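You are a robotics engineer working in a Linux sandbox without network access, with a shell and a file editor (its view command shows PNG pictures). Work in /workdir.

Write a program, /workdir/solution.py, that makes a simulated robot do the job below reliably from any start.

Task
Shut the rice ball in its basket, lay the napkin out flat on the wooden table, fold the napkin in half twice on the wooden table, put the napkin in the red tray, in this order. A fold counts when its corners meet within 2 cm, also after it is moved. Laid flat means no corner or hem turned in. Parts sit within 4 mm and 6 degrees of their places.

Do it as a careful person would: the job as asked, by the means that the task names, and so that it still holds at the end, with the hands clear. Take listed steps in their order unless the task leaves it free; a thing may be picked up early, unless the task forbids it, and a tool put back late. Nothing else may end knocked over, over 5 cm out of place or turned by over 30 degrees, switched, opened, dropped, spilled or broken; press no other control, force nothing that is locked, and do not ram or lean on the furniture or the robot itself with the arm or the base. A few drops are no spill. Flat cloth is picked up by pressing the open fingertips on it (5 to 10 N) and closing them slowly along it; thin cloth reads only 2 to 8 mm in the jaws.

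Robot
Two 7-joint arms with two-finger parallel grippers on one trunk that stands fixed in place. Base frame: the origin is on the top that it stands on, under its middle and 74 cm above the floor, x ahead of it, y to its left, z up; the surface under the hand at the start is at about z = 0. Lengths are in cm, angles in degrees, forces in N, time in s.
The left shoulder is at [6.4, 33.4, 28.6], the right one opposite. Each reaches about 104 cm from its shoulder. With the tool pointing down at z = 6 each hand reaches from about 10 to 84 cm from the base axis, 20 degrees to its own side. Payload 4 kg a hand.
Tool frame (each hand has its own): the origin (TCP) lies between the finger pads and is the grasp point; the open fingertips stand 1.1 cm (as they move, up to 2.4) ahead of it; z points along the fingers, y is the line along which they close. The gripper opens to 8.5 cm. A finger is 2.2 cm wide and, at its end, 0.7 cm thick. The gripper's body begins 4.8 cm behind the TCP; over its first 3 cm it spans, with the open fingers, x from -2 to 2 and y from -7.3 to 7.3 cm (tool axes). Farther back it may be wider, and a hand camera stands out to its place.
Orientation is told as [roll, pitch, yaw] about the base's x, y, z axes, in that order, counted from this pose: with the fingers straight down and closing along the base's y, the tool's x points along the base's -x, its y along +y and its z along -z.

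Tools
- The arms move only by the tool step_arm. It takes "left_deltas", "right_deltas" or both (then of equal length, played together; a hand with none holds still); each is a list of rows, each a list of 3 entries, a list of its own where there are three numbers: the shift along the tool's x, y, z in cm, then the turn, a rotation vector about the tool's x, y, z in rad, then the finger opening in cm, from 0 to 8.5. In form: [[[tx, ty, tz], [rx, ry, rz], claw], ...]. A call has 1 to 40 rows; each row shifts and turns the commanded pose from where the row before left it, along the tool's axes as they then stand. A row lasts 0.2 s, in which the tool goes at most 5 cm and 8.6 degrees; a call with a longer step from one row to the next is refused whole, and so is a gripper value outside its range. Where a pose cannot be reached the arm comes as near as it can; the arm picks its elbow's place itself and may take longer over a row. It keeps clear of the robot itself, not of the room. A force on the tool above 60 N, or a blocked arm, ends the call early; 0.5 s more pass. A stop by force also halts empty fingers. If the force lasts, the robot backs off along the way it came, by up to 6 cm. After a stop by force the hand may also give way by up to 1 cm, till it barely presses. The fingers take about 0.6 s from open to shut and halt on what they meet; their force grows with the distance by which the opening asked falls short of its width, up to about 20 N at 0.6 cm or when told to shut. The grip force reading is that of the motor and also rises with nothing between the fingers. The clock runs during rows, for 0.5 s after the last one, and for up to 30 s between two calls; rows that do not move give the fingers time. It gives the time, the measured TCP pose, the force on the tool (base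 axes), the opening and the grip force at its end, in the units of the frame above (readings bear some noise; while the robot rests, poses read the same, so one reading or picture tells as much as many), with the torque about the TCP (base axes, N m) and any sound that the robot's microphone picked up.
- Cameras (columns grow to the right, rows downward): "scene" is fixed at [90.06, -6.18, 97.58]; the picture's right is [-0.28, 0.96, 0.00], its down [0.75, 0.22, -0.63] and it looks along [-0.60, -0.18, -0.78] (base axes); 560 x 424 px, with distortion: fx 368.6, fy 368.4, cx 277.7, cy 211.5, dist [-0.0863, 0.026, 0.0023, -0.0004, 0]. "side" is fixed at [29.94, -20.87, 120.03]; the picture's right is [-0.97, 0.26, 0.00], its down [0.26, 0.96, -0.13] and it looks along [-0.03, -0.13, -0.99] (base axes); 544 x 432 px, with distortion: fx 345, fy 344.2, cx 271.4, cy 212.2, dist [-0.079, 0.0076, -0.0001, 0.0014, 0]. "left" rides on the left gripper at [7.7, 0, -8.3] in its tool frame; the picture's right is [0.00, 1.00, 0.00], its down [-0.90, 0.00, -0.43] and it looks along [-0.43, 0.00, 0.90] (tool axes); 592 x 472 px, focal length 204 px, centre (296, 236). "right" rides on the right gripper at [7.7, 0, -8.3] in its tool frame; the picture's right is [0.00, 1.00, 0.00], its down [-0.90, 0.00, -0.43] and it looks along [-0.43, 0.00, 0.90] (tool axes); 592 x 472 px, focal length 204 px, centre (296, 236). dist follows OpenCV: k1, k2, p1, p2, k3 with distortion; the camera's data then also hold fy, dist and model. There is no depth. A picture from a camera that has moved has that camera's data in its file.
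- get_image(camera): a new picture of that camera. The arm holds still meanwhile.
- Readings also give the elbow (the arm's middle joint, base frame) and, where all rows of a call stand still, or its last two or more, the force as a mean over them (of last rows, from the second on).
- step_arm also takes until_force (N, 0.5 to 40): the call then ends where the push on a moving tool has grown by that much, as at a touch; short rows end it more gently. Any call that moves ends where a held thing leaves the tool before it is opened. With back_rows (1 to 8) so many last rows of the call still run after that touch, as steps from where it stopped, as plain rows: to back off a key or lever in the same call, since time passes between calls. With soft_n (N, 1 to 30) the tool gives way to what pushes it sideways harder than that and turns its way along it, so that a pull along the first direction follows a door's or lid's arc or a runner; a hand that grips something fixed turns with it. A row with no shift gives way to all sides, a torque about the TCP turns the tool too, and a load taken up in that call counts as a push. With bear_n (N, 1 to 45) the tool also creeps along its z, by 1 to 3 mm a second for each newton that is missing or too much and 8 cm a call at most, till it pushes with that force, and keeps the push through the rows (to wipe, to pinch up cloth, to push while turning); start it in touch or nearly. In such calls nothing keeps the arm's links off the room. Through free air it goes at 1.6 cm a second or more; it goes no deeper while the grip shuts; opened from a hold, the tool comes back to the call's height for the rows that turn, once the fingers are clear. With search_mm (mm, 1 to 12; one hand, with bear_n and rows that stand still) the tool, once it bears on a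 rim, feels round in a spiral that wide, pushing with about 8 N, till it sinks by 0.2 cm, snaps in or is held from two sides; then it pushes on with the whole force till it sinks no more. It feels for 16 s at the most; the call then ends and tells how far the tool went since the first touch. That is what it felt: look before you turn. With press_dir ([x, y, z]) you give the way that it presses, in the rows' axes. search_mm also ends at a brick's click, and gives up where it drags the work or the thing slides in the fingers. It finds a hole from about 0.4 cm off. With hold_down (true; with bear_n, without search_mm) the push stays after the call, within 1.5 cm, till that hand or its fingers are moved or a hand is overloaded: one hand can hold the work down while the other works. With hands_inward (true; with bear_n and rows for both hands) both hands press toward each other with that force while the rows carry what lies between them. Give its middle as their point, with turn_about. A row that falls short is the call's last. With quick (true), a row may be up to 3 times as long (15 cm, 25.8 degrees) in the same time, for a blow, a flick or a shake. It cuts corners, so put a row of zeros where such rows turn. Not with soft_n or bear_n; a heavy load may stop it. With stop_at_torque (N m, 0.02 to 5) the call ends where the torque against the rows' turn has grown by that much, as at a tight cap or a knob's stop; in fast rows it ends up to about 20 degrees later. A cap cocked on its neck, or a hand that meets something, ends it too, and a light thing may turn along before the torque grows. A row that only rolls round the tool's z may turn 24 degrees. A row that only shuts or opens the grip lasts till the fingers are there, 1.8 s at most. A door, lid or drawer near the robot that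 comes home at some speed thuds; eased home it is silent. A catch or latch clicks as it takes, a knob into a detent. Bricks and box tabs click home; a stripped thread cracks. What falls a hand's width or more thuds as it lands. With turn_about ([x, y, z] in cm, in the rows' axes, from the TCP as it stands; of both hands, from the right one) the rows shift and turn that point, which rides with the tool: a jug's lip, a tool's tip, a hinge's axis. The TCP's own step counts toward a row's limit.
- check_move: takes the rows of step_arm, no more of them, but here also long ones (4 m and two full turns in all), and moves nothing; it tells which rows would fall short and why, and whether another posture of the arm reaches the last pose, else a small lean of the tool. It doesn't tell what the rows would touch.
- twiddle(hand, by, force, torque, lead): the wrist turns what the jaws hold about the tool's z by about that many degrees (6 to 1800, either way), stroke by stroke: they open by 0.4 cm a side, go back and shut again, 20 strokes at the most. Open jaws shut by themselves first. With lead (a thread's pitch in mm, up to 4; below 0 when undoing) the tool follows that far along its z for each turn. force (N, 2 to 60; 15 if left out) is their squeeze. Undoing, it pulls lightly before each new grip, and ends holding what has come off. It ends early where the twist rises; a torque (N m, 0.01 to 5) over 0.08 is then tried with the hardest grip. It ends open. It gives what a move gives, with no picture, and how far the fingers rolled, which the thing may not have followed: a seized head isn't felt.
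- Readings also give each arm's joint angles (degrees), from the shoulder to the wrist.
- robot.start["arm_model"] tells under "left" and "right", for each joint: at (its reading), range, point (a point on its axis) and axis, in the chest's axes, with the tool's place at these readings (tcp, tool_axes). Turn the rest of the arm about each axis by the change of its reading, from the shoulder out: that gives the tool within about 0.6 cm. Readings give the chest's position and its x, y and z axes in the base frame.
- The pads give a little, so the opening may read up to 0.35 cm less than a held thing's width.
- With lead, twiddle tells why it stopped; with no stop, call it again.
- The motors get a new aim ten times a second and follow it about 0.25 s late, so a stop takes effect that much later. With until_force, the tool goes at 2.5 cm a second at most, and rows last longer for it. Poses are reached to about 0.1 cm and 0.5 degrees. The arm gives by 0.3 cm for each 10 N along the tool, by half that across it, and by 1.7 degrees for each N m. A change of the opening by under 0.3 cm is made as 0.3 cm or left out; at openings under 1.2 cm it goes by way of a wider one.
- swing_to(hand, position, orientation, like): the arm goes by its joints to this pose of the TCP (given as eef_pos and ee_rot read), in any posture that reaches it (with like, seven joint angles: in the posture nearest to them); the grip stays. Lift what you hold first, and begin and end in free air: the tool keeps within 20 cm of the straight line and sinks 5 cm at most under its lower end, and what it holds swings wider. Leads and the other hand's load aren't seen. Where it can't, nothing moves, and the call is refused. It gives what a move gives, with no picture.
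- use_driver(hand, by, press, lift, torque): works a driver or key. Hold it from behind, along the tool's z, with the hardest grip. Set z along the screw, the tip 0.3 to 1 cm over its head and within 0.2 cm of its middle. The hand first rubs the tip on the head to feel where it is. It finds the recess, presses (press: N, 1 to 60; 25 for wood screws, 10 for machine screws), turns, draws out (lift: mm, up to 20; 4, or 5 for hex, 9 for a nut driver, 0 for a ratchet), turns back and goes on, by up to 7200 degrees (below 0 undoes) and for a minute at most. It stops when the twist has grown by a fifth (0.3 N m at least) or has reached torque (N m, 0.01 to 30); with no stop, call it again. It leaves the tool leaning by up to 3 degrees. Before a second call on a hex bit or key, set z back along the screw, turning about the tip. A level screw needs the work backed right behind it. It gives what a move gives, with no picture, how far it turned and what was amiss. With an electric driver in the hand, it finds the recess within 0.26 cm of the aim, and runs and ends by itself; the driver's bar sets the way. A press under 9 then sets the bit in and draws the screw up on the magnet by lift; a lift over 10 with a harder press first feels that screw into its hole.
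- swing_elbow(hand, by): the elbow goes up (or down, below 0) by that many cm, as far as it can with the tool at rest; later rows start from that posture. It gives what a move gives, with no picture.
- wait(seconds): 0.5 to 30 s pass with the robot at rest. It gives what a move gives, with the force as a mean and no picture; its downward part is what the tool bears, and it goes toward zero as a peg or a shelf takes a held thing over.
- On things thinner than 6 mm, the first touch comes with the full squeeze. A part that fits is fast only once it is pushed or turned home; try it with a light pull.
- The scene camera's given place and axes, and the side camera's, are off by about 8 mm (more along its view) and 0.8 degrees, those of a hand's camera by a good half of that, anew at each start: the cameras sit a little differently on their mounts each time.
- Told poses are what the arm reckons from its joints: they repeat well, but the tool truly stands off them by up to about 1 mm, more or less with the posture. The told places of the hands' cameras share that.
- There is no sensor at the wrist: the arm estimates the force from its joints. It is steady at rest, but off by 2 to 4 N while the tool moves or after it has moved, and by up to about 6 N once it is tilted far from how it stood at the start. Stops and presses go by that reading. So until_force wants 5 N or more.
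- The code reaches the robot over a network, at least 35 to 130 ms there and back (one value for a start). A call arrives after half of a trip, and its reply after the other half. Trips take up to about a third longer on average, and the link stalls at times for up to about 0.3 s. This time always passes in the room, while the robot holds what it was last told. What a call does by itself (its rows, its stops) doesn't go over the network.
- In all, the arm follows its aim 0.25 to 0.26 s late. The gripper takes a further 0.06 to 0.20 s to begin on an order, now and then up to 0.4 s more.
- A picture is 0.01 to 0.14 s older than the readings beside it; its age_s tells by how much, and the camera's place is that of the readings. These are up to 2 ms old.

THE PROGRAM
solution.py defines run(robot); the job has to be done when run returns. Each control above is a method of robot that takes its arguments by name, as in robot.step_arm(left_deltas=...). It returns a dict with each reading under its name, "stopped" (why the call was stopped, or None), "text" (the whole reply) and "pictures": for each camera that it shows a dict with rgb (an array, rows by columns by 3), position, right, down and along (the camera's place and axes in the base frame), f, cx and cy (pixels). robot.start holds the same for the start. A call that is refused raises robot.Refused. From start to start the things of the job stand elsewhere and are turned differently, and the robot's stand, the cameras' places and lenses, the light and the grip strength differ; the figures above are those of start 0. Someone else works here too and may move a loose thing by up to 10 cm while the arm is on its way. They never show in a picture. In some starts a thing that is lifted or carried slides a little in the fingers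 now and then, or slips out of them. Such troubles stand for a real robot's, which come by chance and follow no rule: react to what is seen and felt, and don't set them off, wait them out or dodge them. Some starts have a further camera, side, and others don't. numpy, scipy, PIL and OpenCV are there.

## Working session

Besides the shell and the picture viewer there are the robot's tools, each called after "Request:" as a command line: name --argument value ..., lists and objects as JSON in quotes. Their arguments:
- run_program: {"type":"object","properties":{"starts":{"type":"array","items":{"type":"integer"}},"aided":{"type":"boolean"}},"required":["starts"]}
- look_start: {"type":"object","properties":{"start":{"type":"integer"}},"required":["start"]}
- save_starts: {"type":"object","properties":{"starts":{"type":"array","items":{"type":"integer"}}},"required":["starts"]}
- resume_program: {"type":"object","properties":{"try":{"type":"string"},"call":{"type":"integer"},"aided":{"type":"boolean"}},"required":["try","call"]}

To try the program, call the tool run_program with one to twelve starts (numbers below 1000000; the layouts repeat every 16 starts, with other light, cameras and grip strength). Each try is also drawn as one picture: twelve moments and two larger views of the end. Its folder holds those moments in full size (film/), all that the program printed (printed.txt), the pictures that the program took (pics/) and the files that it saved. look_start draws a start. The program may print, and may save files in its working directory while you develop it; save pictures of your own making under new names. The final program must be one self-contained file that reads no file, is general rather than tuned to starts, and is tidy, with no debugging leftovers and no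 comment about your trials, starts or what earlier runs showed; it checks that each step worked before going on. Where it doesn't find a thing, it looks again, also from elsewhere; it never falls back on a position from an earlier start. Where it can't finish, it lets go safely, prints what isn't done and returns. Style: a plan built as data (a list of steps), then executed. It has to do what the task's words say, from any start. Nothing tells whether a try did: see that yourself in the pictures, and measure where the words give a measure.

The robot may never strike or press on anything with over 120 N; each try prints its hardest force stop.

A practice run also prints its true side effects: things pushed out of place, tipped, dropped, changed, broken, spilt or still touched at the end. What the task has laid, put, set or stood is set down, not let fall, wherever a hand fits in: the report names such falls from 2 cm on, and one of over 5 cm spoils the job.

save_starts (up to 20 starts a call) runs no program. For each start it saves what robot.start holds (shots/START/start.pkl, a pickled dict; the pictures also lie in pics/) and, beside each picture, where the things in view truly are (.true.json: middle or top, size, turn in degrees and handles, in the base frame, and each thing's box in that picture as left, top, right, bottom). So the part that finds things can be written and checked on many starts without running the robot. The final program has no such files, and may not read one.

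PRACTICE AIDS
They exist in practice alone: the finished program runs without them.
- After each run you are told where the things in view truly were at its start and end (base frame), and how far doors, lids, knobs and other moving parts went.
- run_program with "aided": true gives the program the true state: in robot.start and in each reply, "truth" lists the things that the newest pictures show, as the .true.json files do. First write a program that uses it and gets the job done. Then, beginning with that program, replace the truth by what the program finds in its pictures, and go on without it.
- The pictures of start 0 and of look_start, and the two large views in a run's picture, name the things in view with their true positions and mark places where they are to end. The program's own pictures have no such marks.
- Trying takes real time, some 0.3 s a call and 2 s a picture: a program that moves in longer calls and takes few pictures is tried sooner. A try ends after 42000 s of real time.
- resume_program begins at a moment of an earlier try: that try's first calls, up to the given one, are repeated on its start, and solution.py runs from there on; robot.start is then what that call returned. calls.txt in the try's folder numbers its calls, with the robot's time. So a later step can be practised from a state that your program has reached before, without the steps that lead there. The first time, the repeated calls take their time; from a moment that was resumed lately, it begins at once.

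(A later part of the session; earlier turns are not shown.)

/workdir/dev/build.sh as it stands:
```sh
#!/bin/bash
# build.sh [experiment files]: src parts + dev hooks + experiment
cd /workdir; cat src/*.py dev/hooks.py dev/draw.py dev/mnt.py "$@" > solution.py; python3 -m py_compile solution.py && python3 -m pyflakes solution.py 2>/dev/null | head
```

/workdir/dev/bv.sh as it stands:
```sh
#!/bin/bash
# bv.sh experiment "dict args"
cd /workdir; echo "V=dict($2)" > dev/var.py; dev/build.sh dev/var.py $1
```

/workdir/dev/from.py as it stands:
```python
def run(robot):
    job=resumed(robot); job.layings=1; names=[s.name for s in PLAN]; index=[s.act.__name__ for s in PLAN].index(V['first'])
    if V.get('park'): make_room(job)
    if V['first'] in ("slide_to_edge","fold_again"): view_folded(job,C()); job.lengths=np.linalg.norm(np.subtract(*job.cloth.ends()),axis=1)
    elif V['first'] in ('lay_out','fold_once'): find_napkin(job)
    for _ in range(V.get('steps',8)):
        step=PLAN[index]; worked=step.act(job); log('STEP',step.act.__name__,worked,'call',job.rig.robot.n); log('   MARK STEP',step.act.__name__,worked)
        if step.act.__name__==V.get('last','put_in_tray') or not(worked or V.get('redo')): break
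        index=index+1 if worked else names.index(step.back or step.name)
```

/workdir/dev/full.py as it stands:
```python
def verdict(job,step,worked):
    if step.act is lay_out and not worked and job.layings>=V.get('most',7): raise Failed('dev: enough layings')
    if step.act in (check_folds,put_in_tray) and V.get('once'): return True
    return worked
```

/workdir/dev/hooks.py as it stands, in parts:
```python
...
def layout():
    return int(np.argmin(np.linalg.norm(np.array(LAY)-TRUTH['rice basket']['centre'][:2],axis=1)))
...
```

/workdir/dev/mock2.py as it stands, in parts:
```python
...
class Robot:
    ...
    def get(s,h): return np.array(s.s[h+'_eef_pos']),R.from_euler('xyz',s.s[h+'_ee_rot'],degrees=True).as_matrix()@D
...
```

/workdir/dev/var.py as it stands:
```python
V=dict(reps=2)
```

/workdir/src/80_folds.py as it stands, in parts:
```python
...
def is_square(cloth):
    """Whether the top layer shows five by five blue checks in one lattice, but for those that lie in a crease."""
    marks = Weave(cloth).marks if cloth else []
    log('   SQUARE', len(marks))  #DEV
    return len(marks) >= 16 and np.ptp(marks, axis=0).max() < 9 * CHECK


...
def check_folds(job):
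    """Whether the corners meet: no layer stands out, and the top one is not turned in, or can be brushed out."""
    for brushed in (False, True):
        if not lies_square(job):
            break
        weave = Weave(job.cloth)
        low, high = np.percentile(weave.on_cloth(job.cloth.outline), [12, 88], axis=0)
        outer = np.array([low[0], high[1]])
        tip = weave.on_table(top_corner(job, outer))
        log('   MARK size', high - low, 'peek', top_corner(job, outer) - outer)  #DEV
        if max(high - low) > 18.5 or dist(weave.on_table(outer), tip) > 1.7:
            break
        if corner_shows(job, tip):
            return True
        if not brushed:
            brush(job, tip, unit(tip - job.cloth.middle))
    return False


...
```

```bash
cd /workdir && python3 - <<'EOF'
def sub(f,a,b):
    s=open(f).read(); assert s.count(a)==1,(f,a,s.count(a)); open(f,'w').write(s.replace(a,b))
F='src/80_folds.py'
sub(F,'if max(high - low) > 18.5 or','if any(high - low > (18.5, 19.1)) or')
sub(F,'len(marks) >= 16','len(marks) >= 18')
sub('dev/from.py',"    if V.get('park')","    job.top_corner=np.array(V.get('tc',{}).get(layout(),(0,0)))\n    if V.get('park')")
EOF
cat dev/mock.py | head -30; dev/bv.sh dev/full.py "most=14"; for i in 0 3; do timeout 500 python3 dev/mock2.py $i 2>&1 | tail -4 | cut -c1-200; done
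dev/bv.sh dev/from.py "first='check_folds',tc={2:(-18.38,16.62),14:(-16.62,18.38),4:(-16.62,16.62)},last='check_folds'"
```

```text
"""Kinematic stand-in that only exercises code paths: mock.py start"""
import pickle,sys,json,os,copy,numpy as np,cv2
from scipy.spatial.transform import Rotation as R
n=int(sys.argv[1]); src=open('/workdir/solution.py').read()
st=pickle.load(open('/workdir/shots/%d/start.pkl'%n,'rb'))
things={t['name']:t for f in ('scene','left','right') for t in json.load(open('/workdir/shots/%d/pics/000_%s.true.json'%(n,f)))['things']}
os.makedirs('/tmp/mock',exist_ok=True); os.chdir('/tmp/mock'); os.system('rm -f /tmp/mock/*')
G={}; exec(compile(src,'solution.py','exec'),G)
D=np.diag([-1.,1,-1])
class Robot:
    class Refused(Exception): pass
    def __init__(s):
        s.s={k:v for k,v in st.items() if k!='pictures'}; s.start=dict(st,truth=list(things.values())); s.c=np.array(things['napkin']['centre'][:2]) if not os.environ.get("FLAT") else np.array([35.,-2.]); s.a=0.; s.n=0
        s.arms={h:G['Arm'](st,h) for h in ('left','right')}
    def out(s):
        s.s['time_s']+=0.5; nap=things['napkin']; c,si=np.cos(s.a),np.sin(s.a)
        nap['own_corners']=[[*(s.c+17.5*np.array([c*a-si*b,si*a+c*b])).round(1).tolist(),0.1] for a,b in ((1,1),(-1,1),(-1,-1),(1,-1))]; nap['centre']=[*s.c,0]; nap['lies_open']=1.0 if s.s['time_s']>150 else 0.5
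        return dict(copy.deepcopy(s.s),stopped=None,text='',truth=list(things.values()),pictures={})
    def put(s,h,p,M):
        s.s[h+'_eef_pos']=list(map(float,p)); s.s[h+'_ee_rot']=R.from_matrix(M@D).as_euler('xyz',degrees=True).tolist()
        a=s.arms[h]; b=a.bearing(p-M[:,2]*31); yaw=np.degrees(np.arctan2(-M[1,0],-M[0,0])); j=(yaw-b)%360-180
        if abs(j)>172: print('WRIST STOP',h,np.round(p),round(yaw),'call',s.n)
        if np.linalg.norm(p-M[:,2]*31-a.shoulder)<24.5: print('TOO NEAR',h,np.round(p),'call',s.n)
        s.s[h+'_joint angles']=[0]*6+[j*a.axes[0,2]]; s.s[h+'_elbow']=[*(a.base+0.3*((p-M[:,2]*31)[:2]-a.base)),60]
    def get(s,h): return np.array(s.s[h+'_eef_pos']),R.from_euler('xyz',s.s[h+'_ee_rot'],degrees=True).as_matrix()@D
    def step_arm(s,left_deltas=None,right_deltas=None,**o):
        s.n+=1; json.dumps([left_deltas,right_deltas,o])
        if left_deltas and right_deltas: assert len(left_deltas)==len(right_deltas)
        for h,rows in (('left',left_deltas),('right',right_deltas)):
            if not rows: continue
  File "solution.py", line 1830, in top_corner
    return near + wrap(job.top_corner - near, 2 * CHECK)
                       ~~~~~~~~~~~~~~~^~~~~~
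TypeError: unsupported operand type(s) for -: 'NoneType' and 'float'
  File "solution.py", line 1830, in top_corner
    return near + wrap(job.top_corner - near, 2 * CHECK)
                       ~~~~~~~~~~~~~~~^~~~~~
TypeError: unsupported operand type(s) for -: 'NoneType' and 'float'
```

```bash
cd /workdir && cat dev/mock2.py | tail -22 | cut -c1-260
```

```text
        if g==0 and np.hypot(*(p[:2]-P('woven lid')))<1: HELD[0]=1
        if g>0: HELD[0]=0
        if HELD[0]: r.s['right_finger_gap']=2.16
        if 'until_force' in o and np.hypot(*(p[:2]-P('rice basket')))<1: p[2]=11.2 if HELD[0] else 9.6; return dict(r.out(),stopped='touch')
    if left_deltas and abs(q[2]-3.4)<.01 and not right_deltas and left_deltas[-1][2]==0:
        y=G['Rig'](type('S',(),dict(start=dict(st,**r.s)))).pose('left').yaw-180; TR[0]=G['Tray'](np.array(q[:2])+G['toward'](y+90)*12.3,G['wrap'](y,90))
    return r.out()
r.step_arm=step
globals().update({k:v for k,v in G.items() if k not in ('R','D','P')})
rb=Spy(r); job=Job(rb); job.table=Table(tb[0]+39.85,tb[1]+69.5); TR[0]=job.tray=Tray(job.tray_place,0.); G['front_edge']=lambda p,t,b:t.front
r.half=(17.5,8.75); r.c=np.array([job.table.front-20.5,-10.5]); view_folded(job,r.c); job.lengths=np.linalg.norm(np.subtract(*job.cloth.ends()),axis=1)
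print('slide',slide_to_edge(job))
r.c=np.array([job.table.front+2.6-17.5,-10.5]); view_folded(job,r.c); print('slide',slide_to_edge(job)); print('fold',fold_again(job))
r.half=(8.75,8.75); r.c=job.places['napkin']; print('check',check_folds(job)); 
_sh=G['shove']
def sh(job,*a): _sh(job,*a); r.c=job.places['napkin']
G['shove']=sh
print('turn',turn_square(job)); print('edge',square_to_edge(job)); print('bring',bring_tray(job))
_l=G['lies_in_tray']
def l(job): r.c=job.tray.middle; return _l(job)
G['lies_in_tray']=l
print('tray',put_in_tray(job)); job.layings=1; print('clear',clear_tray(job))
```

```bash
cd /workdir && sed -i 's/^r.half=(8.75,8.75); r.c=job.places\[.napkin.\]; /&job.top_corner=np.array([.875,.875]); brush(job,r.c+(-8.75,8.75),unit((-1,1))); [brush(job,job.work_place+17.5*np.array(s),unit(s)) for s in ((1,1),(1,-1),(-1,1),(-1,-1))]; /' dev/mock2.py && dev/bv.sh dev/full.py "most=14"; for i in 0 11; do timeout 500 python3 dev/mock2.py $i 2>&1 | tail -12 | cut -c1-200 | tr '\n' ';'; grep "MARK brushed" /tmp/mock/log.txt | cut -c1-50; done
dev/bv.sh dev/from.py "first='check_folds',tc={2:(-18.38,16.62),14:(-16.62,18.38),4:(-16.62,16.62)},last='check_folds'"
```

```text
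WRIST STOP left [35.  8.  4.] -12 call 160;WRIST STOP left [35. 10.  4.] -12 call 160;WRIST STOP left [35. 11.  5.] -12 call 160;WRIST STOP right [35. -7.  4.] 12 call 160;WRIST STOP right [35. -8.  4.] 12 call 160;WRIST STOP right [ 35. -10.   4.] 12 call 160;WRIST STOP right [ 35. -11.   5.] 12 call 160;swing right call 162;tray True;swing right call 165;swing left call 168;clear False;   MARK brushed left [25.0,-1.6] 20 [[51.2,7.2,0.1
   MARK brushed left [53.4,10.5] 20 [[51.2,7.2,0.1
   MARK brushed right [53.4,-24.5] 20 [[51.2,7.2,0
   MARK brushed left [18.4,10.5] 20 [[51.2,7.2,0.1
   MARK brushed right [18.4,-24.5] 24 [[51.2,7.2,0
WRIST STOP left [30.  7.  4.] -7 call 164;WRIST STOP right [30. -7.  4.] 10 call 164;WRIST STOP right [30. -7.  4.] 7 call 164;WRIST STOP left [30. 11.  4.] -12 call 165;WRIST STOP left [30. 11.  6.] -12 call 165;WRIST STOP right [ 30. -11.   4.] 12 call 165;WRIST STOP right [ 30. -11.   6.] 12 call 165;swing right call 167;tray True;swing right call 170;swing left call 173;clear False;   MARK brushed left [20.0,-1.6] 20 [[46.2,7.2,0.1
   MARK brushed left [48.4,10.5] 20 [[46.2,7.2,0.1
   MARK brushed right [48.4,-24.5] 20 [[46.2,7.2,0
   MARK brushed left [13.4,10.5] 20 [[46.2,7.2,0.1
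```

Request:
resume_program --try "072_start178" --call 350 --aided true

```text
start 178: the program ran to its end; ended at 748 s after 5 calls; force stops 1, the hardest at 76 N; side effects: rice tray was pushed out of place; picture: runs/074_start178/film.png
truly, at the start (base frame, cm): rice basket middle [43.6, -55.7, 4.0], turned 107.0 degrees; sticky rice ball middle [36.9, -66.2, 2.2], turned 1.0 degrees; woven lid middle [37.5, -85.1, 3.6], turned 150.0 degrees; napkin middle [15.5, -86.2, 1.7], its own corners [[20.6, -82.9, 0.1], [25.5, -90.4, 0.8], [16.0, -95.5, 0.1], [3.2, -81.4, 0.1]], 33% lying open; wooden table top [16.5, -27.5, 0.0], turned -90.0 degrees; rice tray top [37.8, -6.6, 0.4], turned 113.0 degrees; red tray middle [37.8, -6.6, 1.0], turned 113.0 degrees
truly, at the end (base frame, cm): rice basket middle [43.6, -55.8, 4.0], turned 107.0 degrees; sticky rice ball middle [43.8, -55.6, 5.6], turned 3.0 degrees; woven lid middle [43.6, -55.9, 7.6], turned 149.0 degrees; napkin middle [27.0, 11.4, 1.2], its own corners [[43.3, 18.6, 1.6], [26.0, 7.7, 0.8], [18.2, 9.6, 0.1], [44.3, 6.8, 0.1]], 34% lying open; wooden table top [16.5, -27.5, 0.0], turned -90.0 degrees; rice tray top [37.6, 27.7, 0.4], turned 91.0 degrees; red tray middle [37.6, 27.7, 1.0], turned 91.0 degrees
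```

```bash
cd /workdir && cat runs/074_start178/log.txt | cut -c1-200; cat runs/074_start178/printed.txt | head; tail -12 runs/074_start178/calls.txt | cut -c1-160; grep -n -i "stop" runs/074_start178/calls.txt | cut -c1-160 | head; sed -n '345,352p' runs/072_start178/calls.txt | cut -c1-160
```

```text
#1 pic scene
#2 t=746.1 step_ L [37.0,27.0,24.0] [0,0,168] g1.99/0 F[-1,0,0] el[10,28,70] j7=11 R [26.9,4.2,21.3] [1,3,-90] g8.21/0 F[0,1,0] el[20,-24,67] j7=16 !! stops so far: 1,the hardest at 76 N
#3 pic right
   NAP v01 [[43.3,18.6,1.6],[26.0,7.7,0.8],[18.2,9.6,0.1],[44.3,6.8,0.1]] 0.34 top 4.00
   SIDES [26.7,14.1] [11.5,20.5] fill 1.146
   MISS  [8.1,11.9,18.3,20.5,26.2,26.7] top 4.00 open 0.34
#4 t=747.7 step_ L [37.0,27.0,24.0] [0,0,168] g1.99/0 F[0,-1,0] el[10,28,70] j7=12 R [29.0,1.6,21.2] [0,3,-90] g8.21/0 F[2,1,1] el[20,-26,68] j7=22 !! stops so far: 1,the hardest at 76 N
#5 pic right
   NAP v02 [[43.3,18.6,1.6],[26.0,7.7,0.8],[18.2,9.6,0.1],[44.3,6.8,0.1]] 0.34 top 4.00
   SIDES [25.2,20.5] [18.2,9.0] fill 1.213
   MISS  [8.1,11.9,18.3,20.5,26.2,26.7] top 4.00 open 0.34
STEP check_folds False call 5
   MARK STEP check_folds False
344 728.9 s step_arm
345 730.4 s step_arm
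346 733.4 s step_arm
347 737.6 s step_arm
348 737.8 s get_image
349 742.3 s step_arm
350 743.6 s step_arm
351 743.8 s get_image
352 746.1 s step_arm
353 746.2 s get_image
354 747.7 s step_arm
355 747.9 s get_image
345 757.5 s step_arm
346 760.5 s step_arm
347 764.1 s step_arm
348 764.3 s get_image
349 768.1 s step_arm
350 769.3 s step_arm
351 771.2 s step_arm
352 775.7 s step_arm
```

View /workdir/runs/074_start178/film.png

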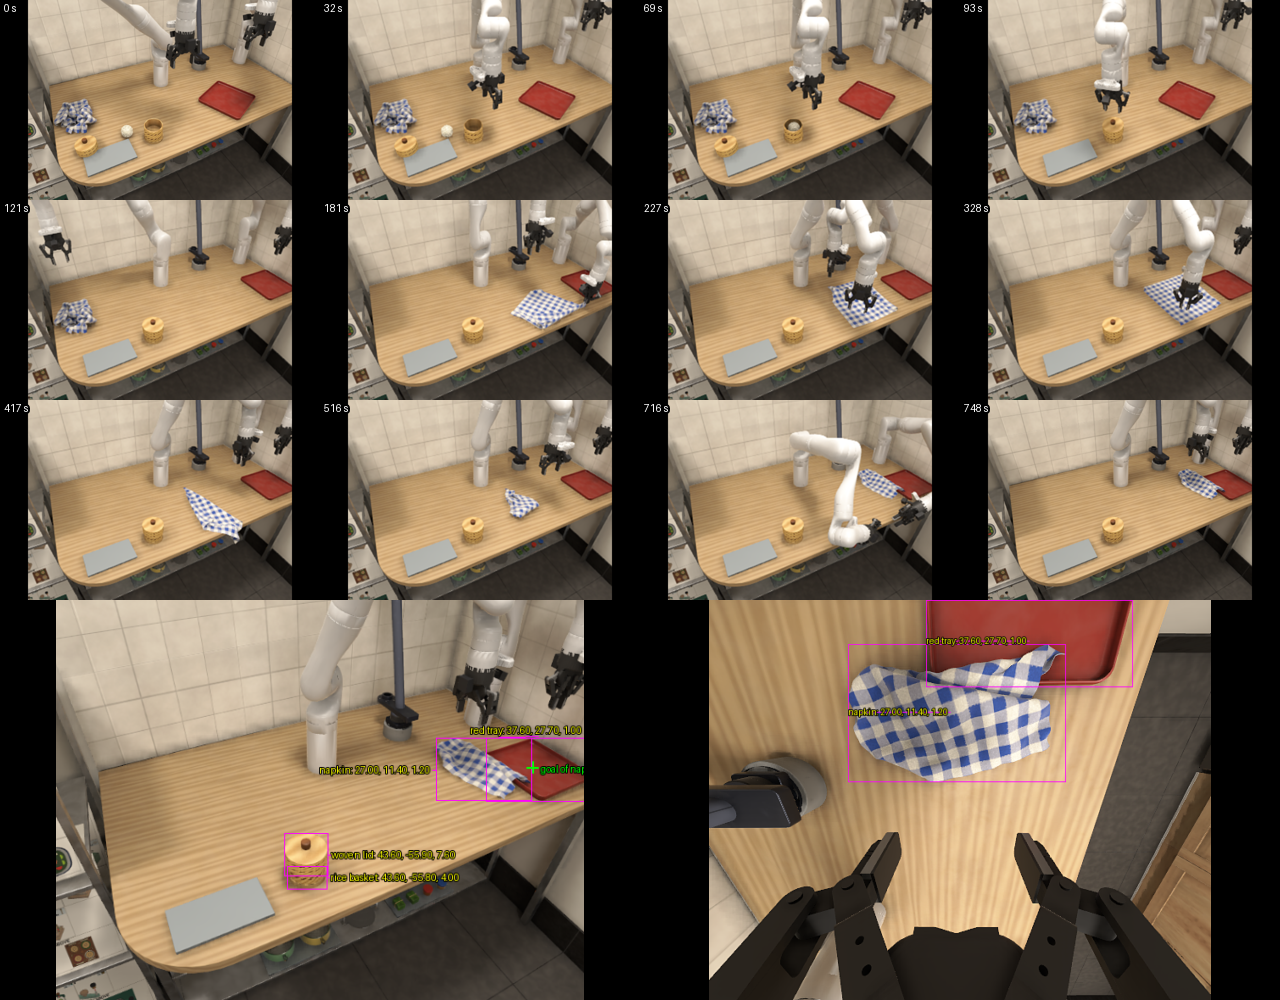

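```bash
cd /workdir && paste <(head -350 runs/072_start178/calls.txt | awk '{print $1,$2}') <(head -350 runs/074_start178/calls.txt | awk '{print $2}') | awk '{d=$2-$3; if ((d-p)>0.6 || (p-d)>0.6) print $1,$2,$3; p=d}' | head -12 | tr '\n' ';'; echo; cat src/65_basket.py; sed -n 1,200p src/32_things_view.py
```

```text
135 263.4 262.6;143 276.0 274.5;198 404.3 400.0;201 411.8 405.7;222 463.4 455.0;230 496.5 483.8;258 554.7 536.5;273 590.1 573.2;339 735.3 717.8;340 746.2 719.5;347 764.1 737.6;349 768.1 742.3;


# ---------------------------------------------------------------- the rice ball, the basket and its lid

BALL_GRIP = 4.6          # height of the TCP over the foot of a ball that it holds
KNOB_GRIP = 6.6          # and over the lower edge of the lid
SEEN_FROM = {"rice ball": 24.0, "lid": 26.0, "basket": 27.0}


def find_thing(name, picture, table, centre, half):
    if name == "basket":
        return find_basket(picture, table, centre, half)
    if name == "rice ball":
        return find_ball(picture, table, centre, half)
    for foot in (BOARD / 2, LID_SEAT, BASKET_RIM):
        place = find_lid(picture, table, centre, half, foot)
        if place is not None:
            return place
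    return None


def locate(job, name):
    """Where a thing stands, and a picture from straight above it; it is sought all over if need be."""
    for lookout in [None] + job.lookouts():
        if lookout is not None:
            picture = job.picture_over("right", lookout, 44.0)
            seen = {thing: find_thing(thing, picture, job.table, lookout, 28.0) for thing in SEEN_FROM}
            job.places.update({thing: place for thing, place in seen.items() if place is not None})
        place = job.places.pop(name, None)
        for _ in range(3):
            if place is None:
                break
            picture = job.picture_over("right", place, SEEN_FROM[name], lean=0.0)
            guess, place = place, find_thing(name, picture, job.table, place, 13.0)
            log('   SEEN', name, None if place is None else (place - truth_of(name)) * 10)  #DEV
            if place is not None and dist(place, guess) < 1.5:
                job.places[name] = place
                return place, picture
    raise Failed("the %s is not to be seen" % name)


def grip_yaw(job, name, wanted):
    """A heading for taking a thing: the open jaws clear of the others, and as wanted if it can be."""
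    arm, now, place = job.rig.arms["right"], job.rig.pose("right").yaw, job.places[name]
    others = [p for thing, p in job.places.items() if dist(p, place) > 5.0]

    def worth(yaw):
        jaws = place + np.outer(np.linspace(-7.3, 7.3, 9), toward(yaw + 90.0))
        room = min([0.0] + [np.linalg.norm(jaws - other, axis=1).min() - 7.0 for other in others])
        wrist = min([30.0] + [arm.wrist_room(pose(p, 5.0, yaw)) for p in (place, job.places.get("basket", place))])
        askew = 0.0 if wanted is None else abs(wrap(yaw - wanted, 180.0))
        return 50.0 * room + 10.0 * wrist - askew - 0.05 * abs(yaw - now)

    return max(np.arange(-90.0, 400.0, 5.0), key=worth)


def reach_for(job, name, grip, opening):
    """Lowers the open jaws round a thing, if it is still there; tells whether they got there without a touch."""
    rig = job.rig
    rig.travel("right", grip.at_height(15.0), gap=opening)
    seen = find_thing(name, rig.picture("right"), job.table, grip.p[:2], 6.0)
    if seen is None or dist(seen, grip.p[:2]) > 1.3:
        return None
    rig.go("right", grip, speed=2.5, until_force=7.0)
    return not rig.state["stopped"]


def squeeze_ball(rig):
    """Closes the jaws in the smallest steps that they make, till they just hold the soft ball."""
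    for gap in 2 * BALL_RADIUS + np.arange(0.57, -0.8, -0.31):
        rig.fingers(["right"], [gap, gap])
        rig.wait(0.5)
        log('   SQ', float(gap), rig.gap('right'), rig.state['right_grasp_force'])  #DEV
        if rig.state["right_grasp_force"] > 4.0:
            return True
    return False


def set_down(rig, hand):
    """Lowers what the hand holds till it stands on something, and lets go."""
    rig.go(hand, rig.pose(hand).at_height(SHUT_TIP + 1.0), speed=2.5, until_force=6.0)
    rig.fingers([hand], [min(8.5, rig.gap(hand) + 0.6)] * 2)
    rig.rise([hand], 12.0)


def ball_in_basket(job):
    basket, picture = locate(job, "basket")
    ball = find_ball(picture, job.table, basket, 7.0, BASKET_FLOOR)
    return ball is not None and dist(ball, basket) < 1.8


def put_ball_in_basket(job):
    rig = job.rig
    if "basket" not in job.places:
        locate(job, "basket")
    ball, picture = locate(job, "rice ball")
    share, board = board_under(picture, job.table, ball, BALL_RADIUS + 0.85)
    foot = BOARD * np.clip((share - 0.24) / 0.25, 0.0, 1.0)
    grip = pose(ball, foot + BALL_GRIP, grip_yaw(job, "rice ball", board if 0.15 < share < 0.6 else None))
    log('   BALL share', share, 'foot', float(foot), TRUTH.get('sticky rice ball', {}).get('centre'), TRUTH.get('sticky rice ball', {}).get('tilt'))  #DEV
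    if not (reach_for(job, "rice ball", grip, 7.5) and squeeze_ball(rig)):
        rig.go("right", grip.at_height(15.0), gap=7.5)
        return False
    log('   GRIP', rig.asked['right'], rig.gap('right'), rig.state['right_grasp_force'])  #DEV
    rig.go("right", grip.at_height(15.5), speed=3.0)
    for _ in range(3):
        if rig.state["right_grasp_force"] < 2.0:
            break
        over = pose(locate(job, "basket")[0], 15.5, rig.pose("right").yaw)
        rig.go("right", over, speed=3.0)
        if rig.state["right_grasp_force"] < 2.0:
            break
        # Any deeper, the rim would wedge the fingers together and crush the ball.
        lowest = BASKET_RIM + 2.0 + 0.5 * (rig.gap("right") - 5.2)
        rig.go("right", over.at_height(lowest), speed=0.5, until_force=5.0)
        log('   IN z', rig.pose('right').p[2], rig.state['stopped'], rig.state['right_grasp_force'])  #DEV
        if rig.pose("right").p[2] < lowest + 0.8:
            rig.fingers(["right"], [rig.gap("right") + 0.4] * 2)
            rig.go("right", over, speed=2.0)
            break
        rig.go("right", over, speed=3.0)
    else:
        rig.go("right", grip.at_height(15.5), speed=3.0)
        set_down(rig, "right")
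    rig.fingers(["right"], [7.5])
    return ball_in_basket(job)


def holds_lid(rig):
    return abs(rig.gap("right") - 2 * KNOB_RADIUS) < 0.4


def basket_is_shut(job):
    basket = job.places["basket"]
    picture = job.picture_over("right", basket, 29.0, lean=0.0)
    lid = find_lid(picture, job.table, basket, 8.0, LID_SEAT)
    log('   SHUT', None if lid is None else (lid - basket) * 10, TRUTH.get('woven lid', {}).get('centre'), TRUTH.get('woven lid', {}).get('tilt'))  #DEV
    return lid is not None and dist(lid, basket) < 1.2


def seat_lid(job):
    """Lowers the held lid onto the basket and feels it into place."""
    rig = job.rig
    over = pose(locate(job, "basket")[0], BASKET_RIM + KNOB_GRIP + 3.5, rig.pose("right").yaw)
    rig.go("right", over, over.shifted(z=-2.2), speed=3.0)
    if not holds_lid(rig):
        return False
    seated = LID_SEAT + KNOB_GRIP
    rig.go("right", over.at_height(seated - 1.8), speed=0.5, until_force=6.0)
    touched = bool(rig.state["stopped"])
    log('   SEAT', rig.pose('right').p[2], rig.state['stopped'])  #DEV
    if touched and holds_lid(rig) and rig.pose("right").p[2] > seated + 0.3:
        rig.fingers(["right"], [0.0] * 8, bear_n=8.0, search_mm=8)
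        log('   SEAT search', rig.pose('right').p[2], rig.state['stopped'])  #DEV
    if touched and rig.pose("right").p[2] < seated + 1.0:
        return True
    rig.go("right", over, speed=3.0)
    return False


def shut_basket(job):
    rig = job.rig
    lid, picture = locate(job, "lid")
    share, board = board_under(picture, job.table, lid, LID_RADIUS + 1.1)
    grip = pose(lid, KNOB_GRIP + 0.75 * BOARD * min(1.0, share / 0.12),
                grip_yaw(job, "lid", board + 90.0 if share > 0.03 else None))
    log('   LID share', share, TRUTH.get('woven lid', {}).get('centre'), TRUTH.get('woven lid', {}).get('tilt'))  #DEV
    clear = reach_for(job, "lid", grip, 5.0)
    if clear is None:
        return False
    if not clear:
        rig.go("right", rig.pose("right").shifted(z=0.4))
    rig.fingers(["right"], [0.0] * 3)
    seated = False
    if holds_lid(rig):
        rig.go("right", grip.at_height(BASKET_RIM + KNOB_GRIP + 3.5), speed=3.0)
        seated = any(holds_lid(rig) and seat_lid(job) for _ in range(3))
    if holds_lid(rig) and not seated:
        rig.go("right", grip.at_height(rig.pose("right").p[2]), speed=3.0)
        set_down(rig, "right")
    rig.fingers(["right"], [5.0] * 2)
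    rig.rise(["right"], 7.0)
    return seated and basket_is_shut(job)


# ---------------------------------------------------------------- seeing the table and what stands on it

BALL_RADIUS, BALL_MIDDLE = 2.65, 2.2
BASKET_RIM, BASKET_FLOOR = 8.0, 3.4
LID_RADIUS, LID_TOP, KNOB_RADIUS, KNOB_TOP = 4.7, 3.8, 1.1, 6.0
LID_SEAT = 4.6           # height of the lid's lower edge when it sits on the basket
BOARD = 1.0              # thickness of the board that things may stand on
TRAY, TRAY_RIM, TRAY_FLOOR = 25.0, 2.0, 0.4
TABLE_LENGTH = 139.0


class Tray(namedtuple("Tray", "middle turn")):
    """Where the tray stands and how it is turned."""

    def covers(self, places, margin=0.0):
        sides = np.array([toward(self.turn), toward(self.turn + 90.0)])
        return abs((places - self.middle) @ sides.T).max(-1) < TRAY / 2 + margin

    def rim_pose(self, z):
        """The pose that has the middle of its right-hand rim between the jaws."""
        return pose(self.middle - toward(self.turn + 90.0) * (TRAY / 2 - 0.2), z, self.turn + 180.0)


class Table(namedtuple("Table", "front left")):
    """The x of the table's front edge and the y of its left end."""

    @property
    def right(self):
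        return self.left - TABLE_LENGTH

    def holds(self, places, margin=0.0):
        x, y = places[..., 0], places[..., 1]
        return (x < self.front + margin) & (y < self.left + margin) & (y > self.right - margin)

    def wood(self, picture):
        """Warmth, redness and light of the bare top in a picture."""
        view = TopView(picture, picture["position"], 30.0, 0.0, 0.5)
        top = view.seen & self.holds(view.grid) & (view.warmth > 0.2) & (view.redness < 0.5)
        if not top.any():
            raise Failed("the table is not in view")
        return [np.median(layer[top]) for layer in (view.warmth, view.redness, view.light)]


def find_table(picture):
    """The table's edges, seen from above its front left part: the floor is darker than the wood, the wall paler."""
    view = TopView(picture, picture["position"], 50.0, 0.0, 0.25)
    ahead, across = np.moveaxis(view.grid - picture["position"][:2], -1, 0)
    under = (abs(ahead + 3.0) < 12.0) & (abs(across) < 30.0) & (view.redness < 0.5)
    warmth, light = np.percentile(view.warmth[under], 60), np.median(view.light[under])
    midway = abs(across + 4.0) < 20.0
    wood = view.seen & np.where(midway, view.light > 0.72 * light, (view.warmth > warmth - 0.2) & (view.light > 0.55 * light))
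    top = filled_part(view.morph(view.morph(wood, cv2.MORPH_OPEN, 0.5), cv2.MORPH_CLOSE, 1.0), under)
    fronts = np.where(top, view.grid[..., 0], -1e3).max(0)[midway[0]]
    ends = np.where(top, view.grid[..., 1], -1e3).max(1)[abs(ahead[:, 0] + 2.0) < 9.0]
    edges = np.array([np.median(fronts), np.median(ends)])
    steady = min(np.mean(abs(fronts - edges[0]) < 1.0), np.mean(abs(ends - edges[1]) < 1.0)) > 0.5
    return Table(*(edges - (0.15, 0.6))) if steady and abs(edges - picture["position"][:2]).max() < 42.0 else None


def front_edge(picture, table, ys):
    """The x of the table's front edge, from a picture that shows it bare at these y."""
    xs = table.front + np.arange(-1.5, 1.5, 0.05)
    points = np.stack([*np.meshgrid(xs, ys), np.zeros((len(ys), len(xs)))], -1)
    colours = np.log(sample(picture["rgb"].astype(np.float32), project(picture, points)) + 20.0)
    change = np.linalg.norm(gaussian_filter1d(np.median(colours, axis=0), 3.0, axis=0, order=1), axis=1)
    return float(xs[change.argmax()])


def find_tray(picture, table, centre, half):
    view = TopView(picture, centre, half, TRAY_RIM, 0.15)
    red = view.seen & table.holds(view.grid, 6.0) & (view.redness > table.wood(picture)[1] + 0.4)
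    red = filled_part(view.morph(red, cv2.MORPH_CLOSE, 0.6), red)
    if red.sum() < 100:
        return None
    middle, sides, turn = cv2.minAreaRect(view.outline(red).astype(np.float32))
    return Tray(np.array(middle), wrap(turn, 90.0)) if np.abs(np.subtract(sides, TRAY)).max() < 2.0 else None


def find_ball(picture, table, centre, half, foot=BOARD / 2):
    """A round, pale, bright patch with nothing blue in it."""
    view = TopView(picture, centre, half, foot + BALL_MIDDLE + 0.6)
    warmth, _, light = table.wood(picture)
    pale = (abs(view.warmth - warmth + 0.38) < 0.24) & (view.light > 0.6 * light)
    fits = table.holds(view.grid, 2.0) & (view.mean(pale, -1.0, BALL_RADIUS - 0.6) > 0.8)
    return view.peak(view.roundness(BALL_RADIUS - 0.25, BALL_RADIUS + 0.25) * fits, 0.33)


def knob_contrast(view):
    """How much darker and redder each place is than the ring around it."""
    shade = view.redness - 0.5 * np.log(view.light)
    return view.mean(shade, -1.0, KNOB_RADIUS - 0.2) - view.mean(shade, KNOB_RADIUS + 0.7, KNOB_RADIUS + 1.7)


def find_lid(picture, table, centre, half, foot=BOARD / 2):
    """The place of the knob: a small dark round in the middle of a large one."""
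    knobs = TopView(picture, centre, half, foot + KNOB_TOP - 0.3)
    discs = TopView(picture, centre, half, foot + LID_TOP)
    disc = cv2.dilate(discs.roundness(LID_RADIUS - 0.25, LID_RADIUS + 0.25), np.ones((13, 13)))
    warm = knobs.mean(knobs.warmth, -1.0, 3.0) > table.wood(picture)[0] - 0.25
    fits = table.holds(knobs.grid, 1.0) & warm & (disc > 0.25) & (knob_contrast(knobs) > 0.15)
    return knobs.peak(knobs.roundness(KNOB_RADIUS - 0.2, KNOB_RADIUS + 0.2) * fits, 0.4)


def find_basket(picture, table, centre, half):
    """A wicker-coloured ring with no knob in its middle."""
    view = TopView(picture, centre, half, BASKET_RIM)
    knob = cv2.dilate(knob_contrast(TopView(picture, centre, half, KNOB_TOP)) *
                      (view.mean(view.warmth, 2.6, 3.4) < view.mean(view.warmth, -1.0, 2.0) + 0.1), np.ones((15, 15)))
    warm = view.mean(view.warmth, 3.3, 3.9) > table.wood(picture)[0] - 0.05
    return view.peak(view.roundness(3.5, 4.1) * (table.holds(view.grid, 1.0) & warm & (knob < 0.15)), 0.3)


def board_under(picture, table, place, radius):
    """The share of a circle round a thing that runs over the board, and the heading toward that share."""
    view = TopView(picture, place, radius + 8.0, BOARD)
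    warmth, _, light = table.wood(picture)
    board = view.morph((abs(view.warmth - warmth + 0.45) < 0.2) & (view.light > 0.6 * light), cv2.MORPH_OPEN, 0.4)
    ring = np.array([toward(a) for a in range(0, 360, 5)])
    on_board = view.at(board, place + ring * radius) > 0.5
    return float(on_board.mean()), heading(ring[on_board].sum(0))
```

```bash
cd /workdir; for s in 173 175 176; do echo == $s; awk '/LID share/{f=1;n=0} f&&n<9{print;n++}' runs/072_start$s/log.txt | cut -c1-230 | head -12; done; grep -l "left the tool" runs/069*/log.txt runs/071*/log.txt runs/072*/log.txt | tr '\n' ' '
```

```text
== 173
   LID share 0.03 [48.5,-80.7,3.7] 9
#45 t=64.2 step_ R [48.7,-80.9,14.9] [0,0,90] g5.07/0 F[-1,0,0] el[30,-57,54] j7=-37 
#46 pic right
#47 t=68.0 step_ R [48.9,-81.0,7.1] [0,0,90] g5.07/0 F[-1,1,3] el[31,-58,51] j7=-36 
#48 t=69.6 step_ R [49.0,-81.1,7.4] [0,0,90] g2.18/26 F[1,-1,8] el[31,-58,51] j7=-36 
#49 t=71.2 step_ R [48.7,-80.9,17.3] [0,0,90] g0.00/21 F[-1,1,0] el[30,-57,54] j7=-37 !! stopped in row 6 (right hand): the held thing left the tool; the commanded pose is now the measured one
#50 t=72.5 step_ R [48.7,-80.9,17.3] [0,0,90] g5.03/0 F[-1,1,0] el[30,-57,54] j7=-37 !! heard: thud,thud,thud
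#51 t=73.8 step_ R [48.6,-80.8,24.4] [0,0,90] g5.03/0 F[-1,-1,0] el[29,-56,55] j7=-37 
STEP shut_basket False t=74 call 51
== 175
   LID share 0.21 [35.6,-81.6,3.6] 7
#46 t=66.0 step_ R [35.4,-81.7,14.9] [0,0,130] g5.04/0 F[0,0,-1] el[21,-57,59] j7=10 
#47 pic right
#48 t=69.8 step_ R [35.3,-81.7,7.4] [0,0,130] g5.04/0 F[1,0,1] el[22,-60,57] j7=11 
#49 t=71.4 step_ R [35.3,-81.7,7.5] [0,0,130] g2.21/25 F[1,0,2] el[22,-60,57] j7=11 
#50 t=72.9 step_ R [35.4,-81.6,16.2] [0,0,130] g0.00/19 F[0,0,0] el[21,-57,60] j7=10 !! stopped in row 5 (right hand): the held thing left the tool; the commanded pose is now the measured one
#51 t=74.3 step_ R [35.4,-81.6,16.3] [0,0,130] g4.97/0 F[0,0,0] el[21,-57,60] j7=10 
#52 t=75.7 step_ R [35.4,-81.6,23.3] [0,0,130] g4.97/0 F[0,0,1] el[20,-55,62] j7=10 
STEP shut_basket False t=76 call 52
   LID share 0.12 [37.3,-80.4,3.7] 9
#57 t=80.0 step_ R [37.0,-80.6,15.0] [0,0,135] g4.97/0 F[0,0,0] el[22,-57,60] j7=13 
#58 pic right
== 176
   LID share 0.03 [36.8,-77.9,3.7] 10
#47 t=67.4 step_ R [36.6,-77.8,15.0] [0,0,175] g5.03/0 F[0,0,-1] el[15,-59,60] j7=38 
#48 pic right
#49 t=71.5 step_ R [36.6,-77.8,7.0] [0,0,175] g5.03/1 F[1,0,3] el[17,-62,57] j7=36 
#50 t=73.6 step_ R [36.7,-78.0,7.4] [1,0,175] g2.18/29 F[-1,1,8] el[17,-62,57] j7=36 
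#51 t=75.3 step_ R [36.4,-77.8,17.5] [-1,0,175] g2.18/30 F[1,-1,-2] el[15,-59,61] j7=39 
#52 t=77.1 step_ R [35.3,-57.1,18.5] [0,0,175] g0.00/24 F[1,-1,0] el[12,-46,68] j7=22 !! heard: thud / stopped in row 6 (right hand): the held thing left the tool; the commanded pose is now the measured one
#53 pic right
   SEEN basket [2.2,-2.0]
   LID share 0.00 [31.6,-64.0,3.0] 0
#61 t=88.7 step_ R [31.6,-64.1,15.0] [0,0,175] g5.03/0 F[1,0,0] el[12,-51,66] j7=31 
#62 pic right
runs/069_start145/log.txt runs/069_start146/log.txt runs/069_start148/log.txt runs/071_start168/log.txt runs/072_start173/log.txt runs/072_start175/log.txt runs/072_start176/log.txt runs/072_start177/log.txt runs/072_start180/log.txt 
```

```bash
cd /workdir && dev/bv.sh dev/full.py "most=16" && for i in 2 5; do timeout 280 python3 dev/mock.py $i 2>&1 | grep -v -E "WRIST STOP|^swing" | tail -3 | cut -c1-200; done
```

```text
Not done (dev: enough layings): lay the napkin out flat; fold the napkin in half; slide the napkin's end over the table's edge; fold the napkin in half again; check both folds; turn the napkin's open 
done 1112.9999999999998 521
Not done (dev: enough layings): lay the napkin out flat; fold the napkin in half; slide the napkin's end over the table's edge; fold the napkin in half again; check both folds; turn the napkin's open 
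done 1107.6999999999998 520
```

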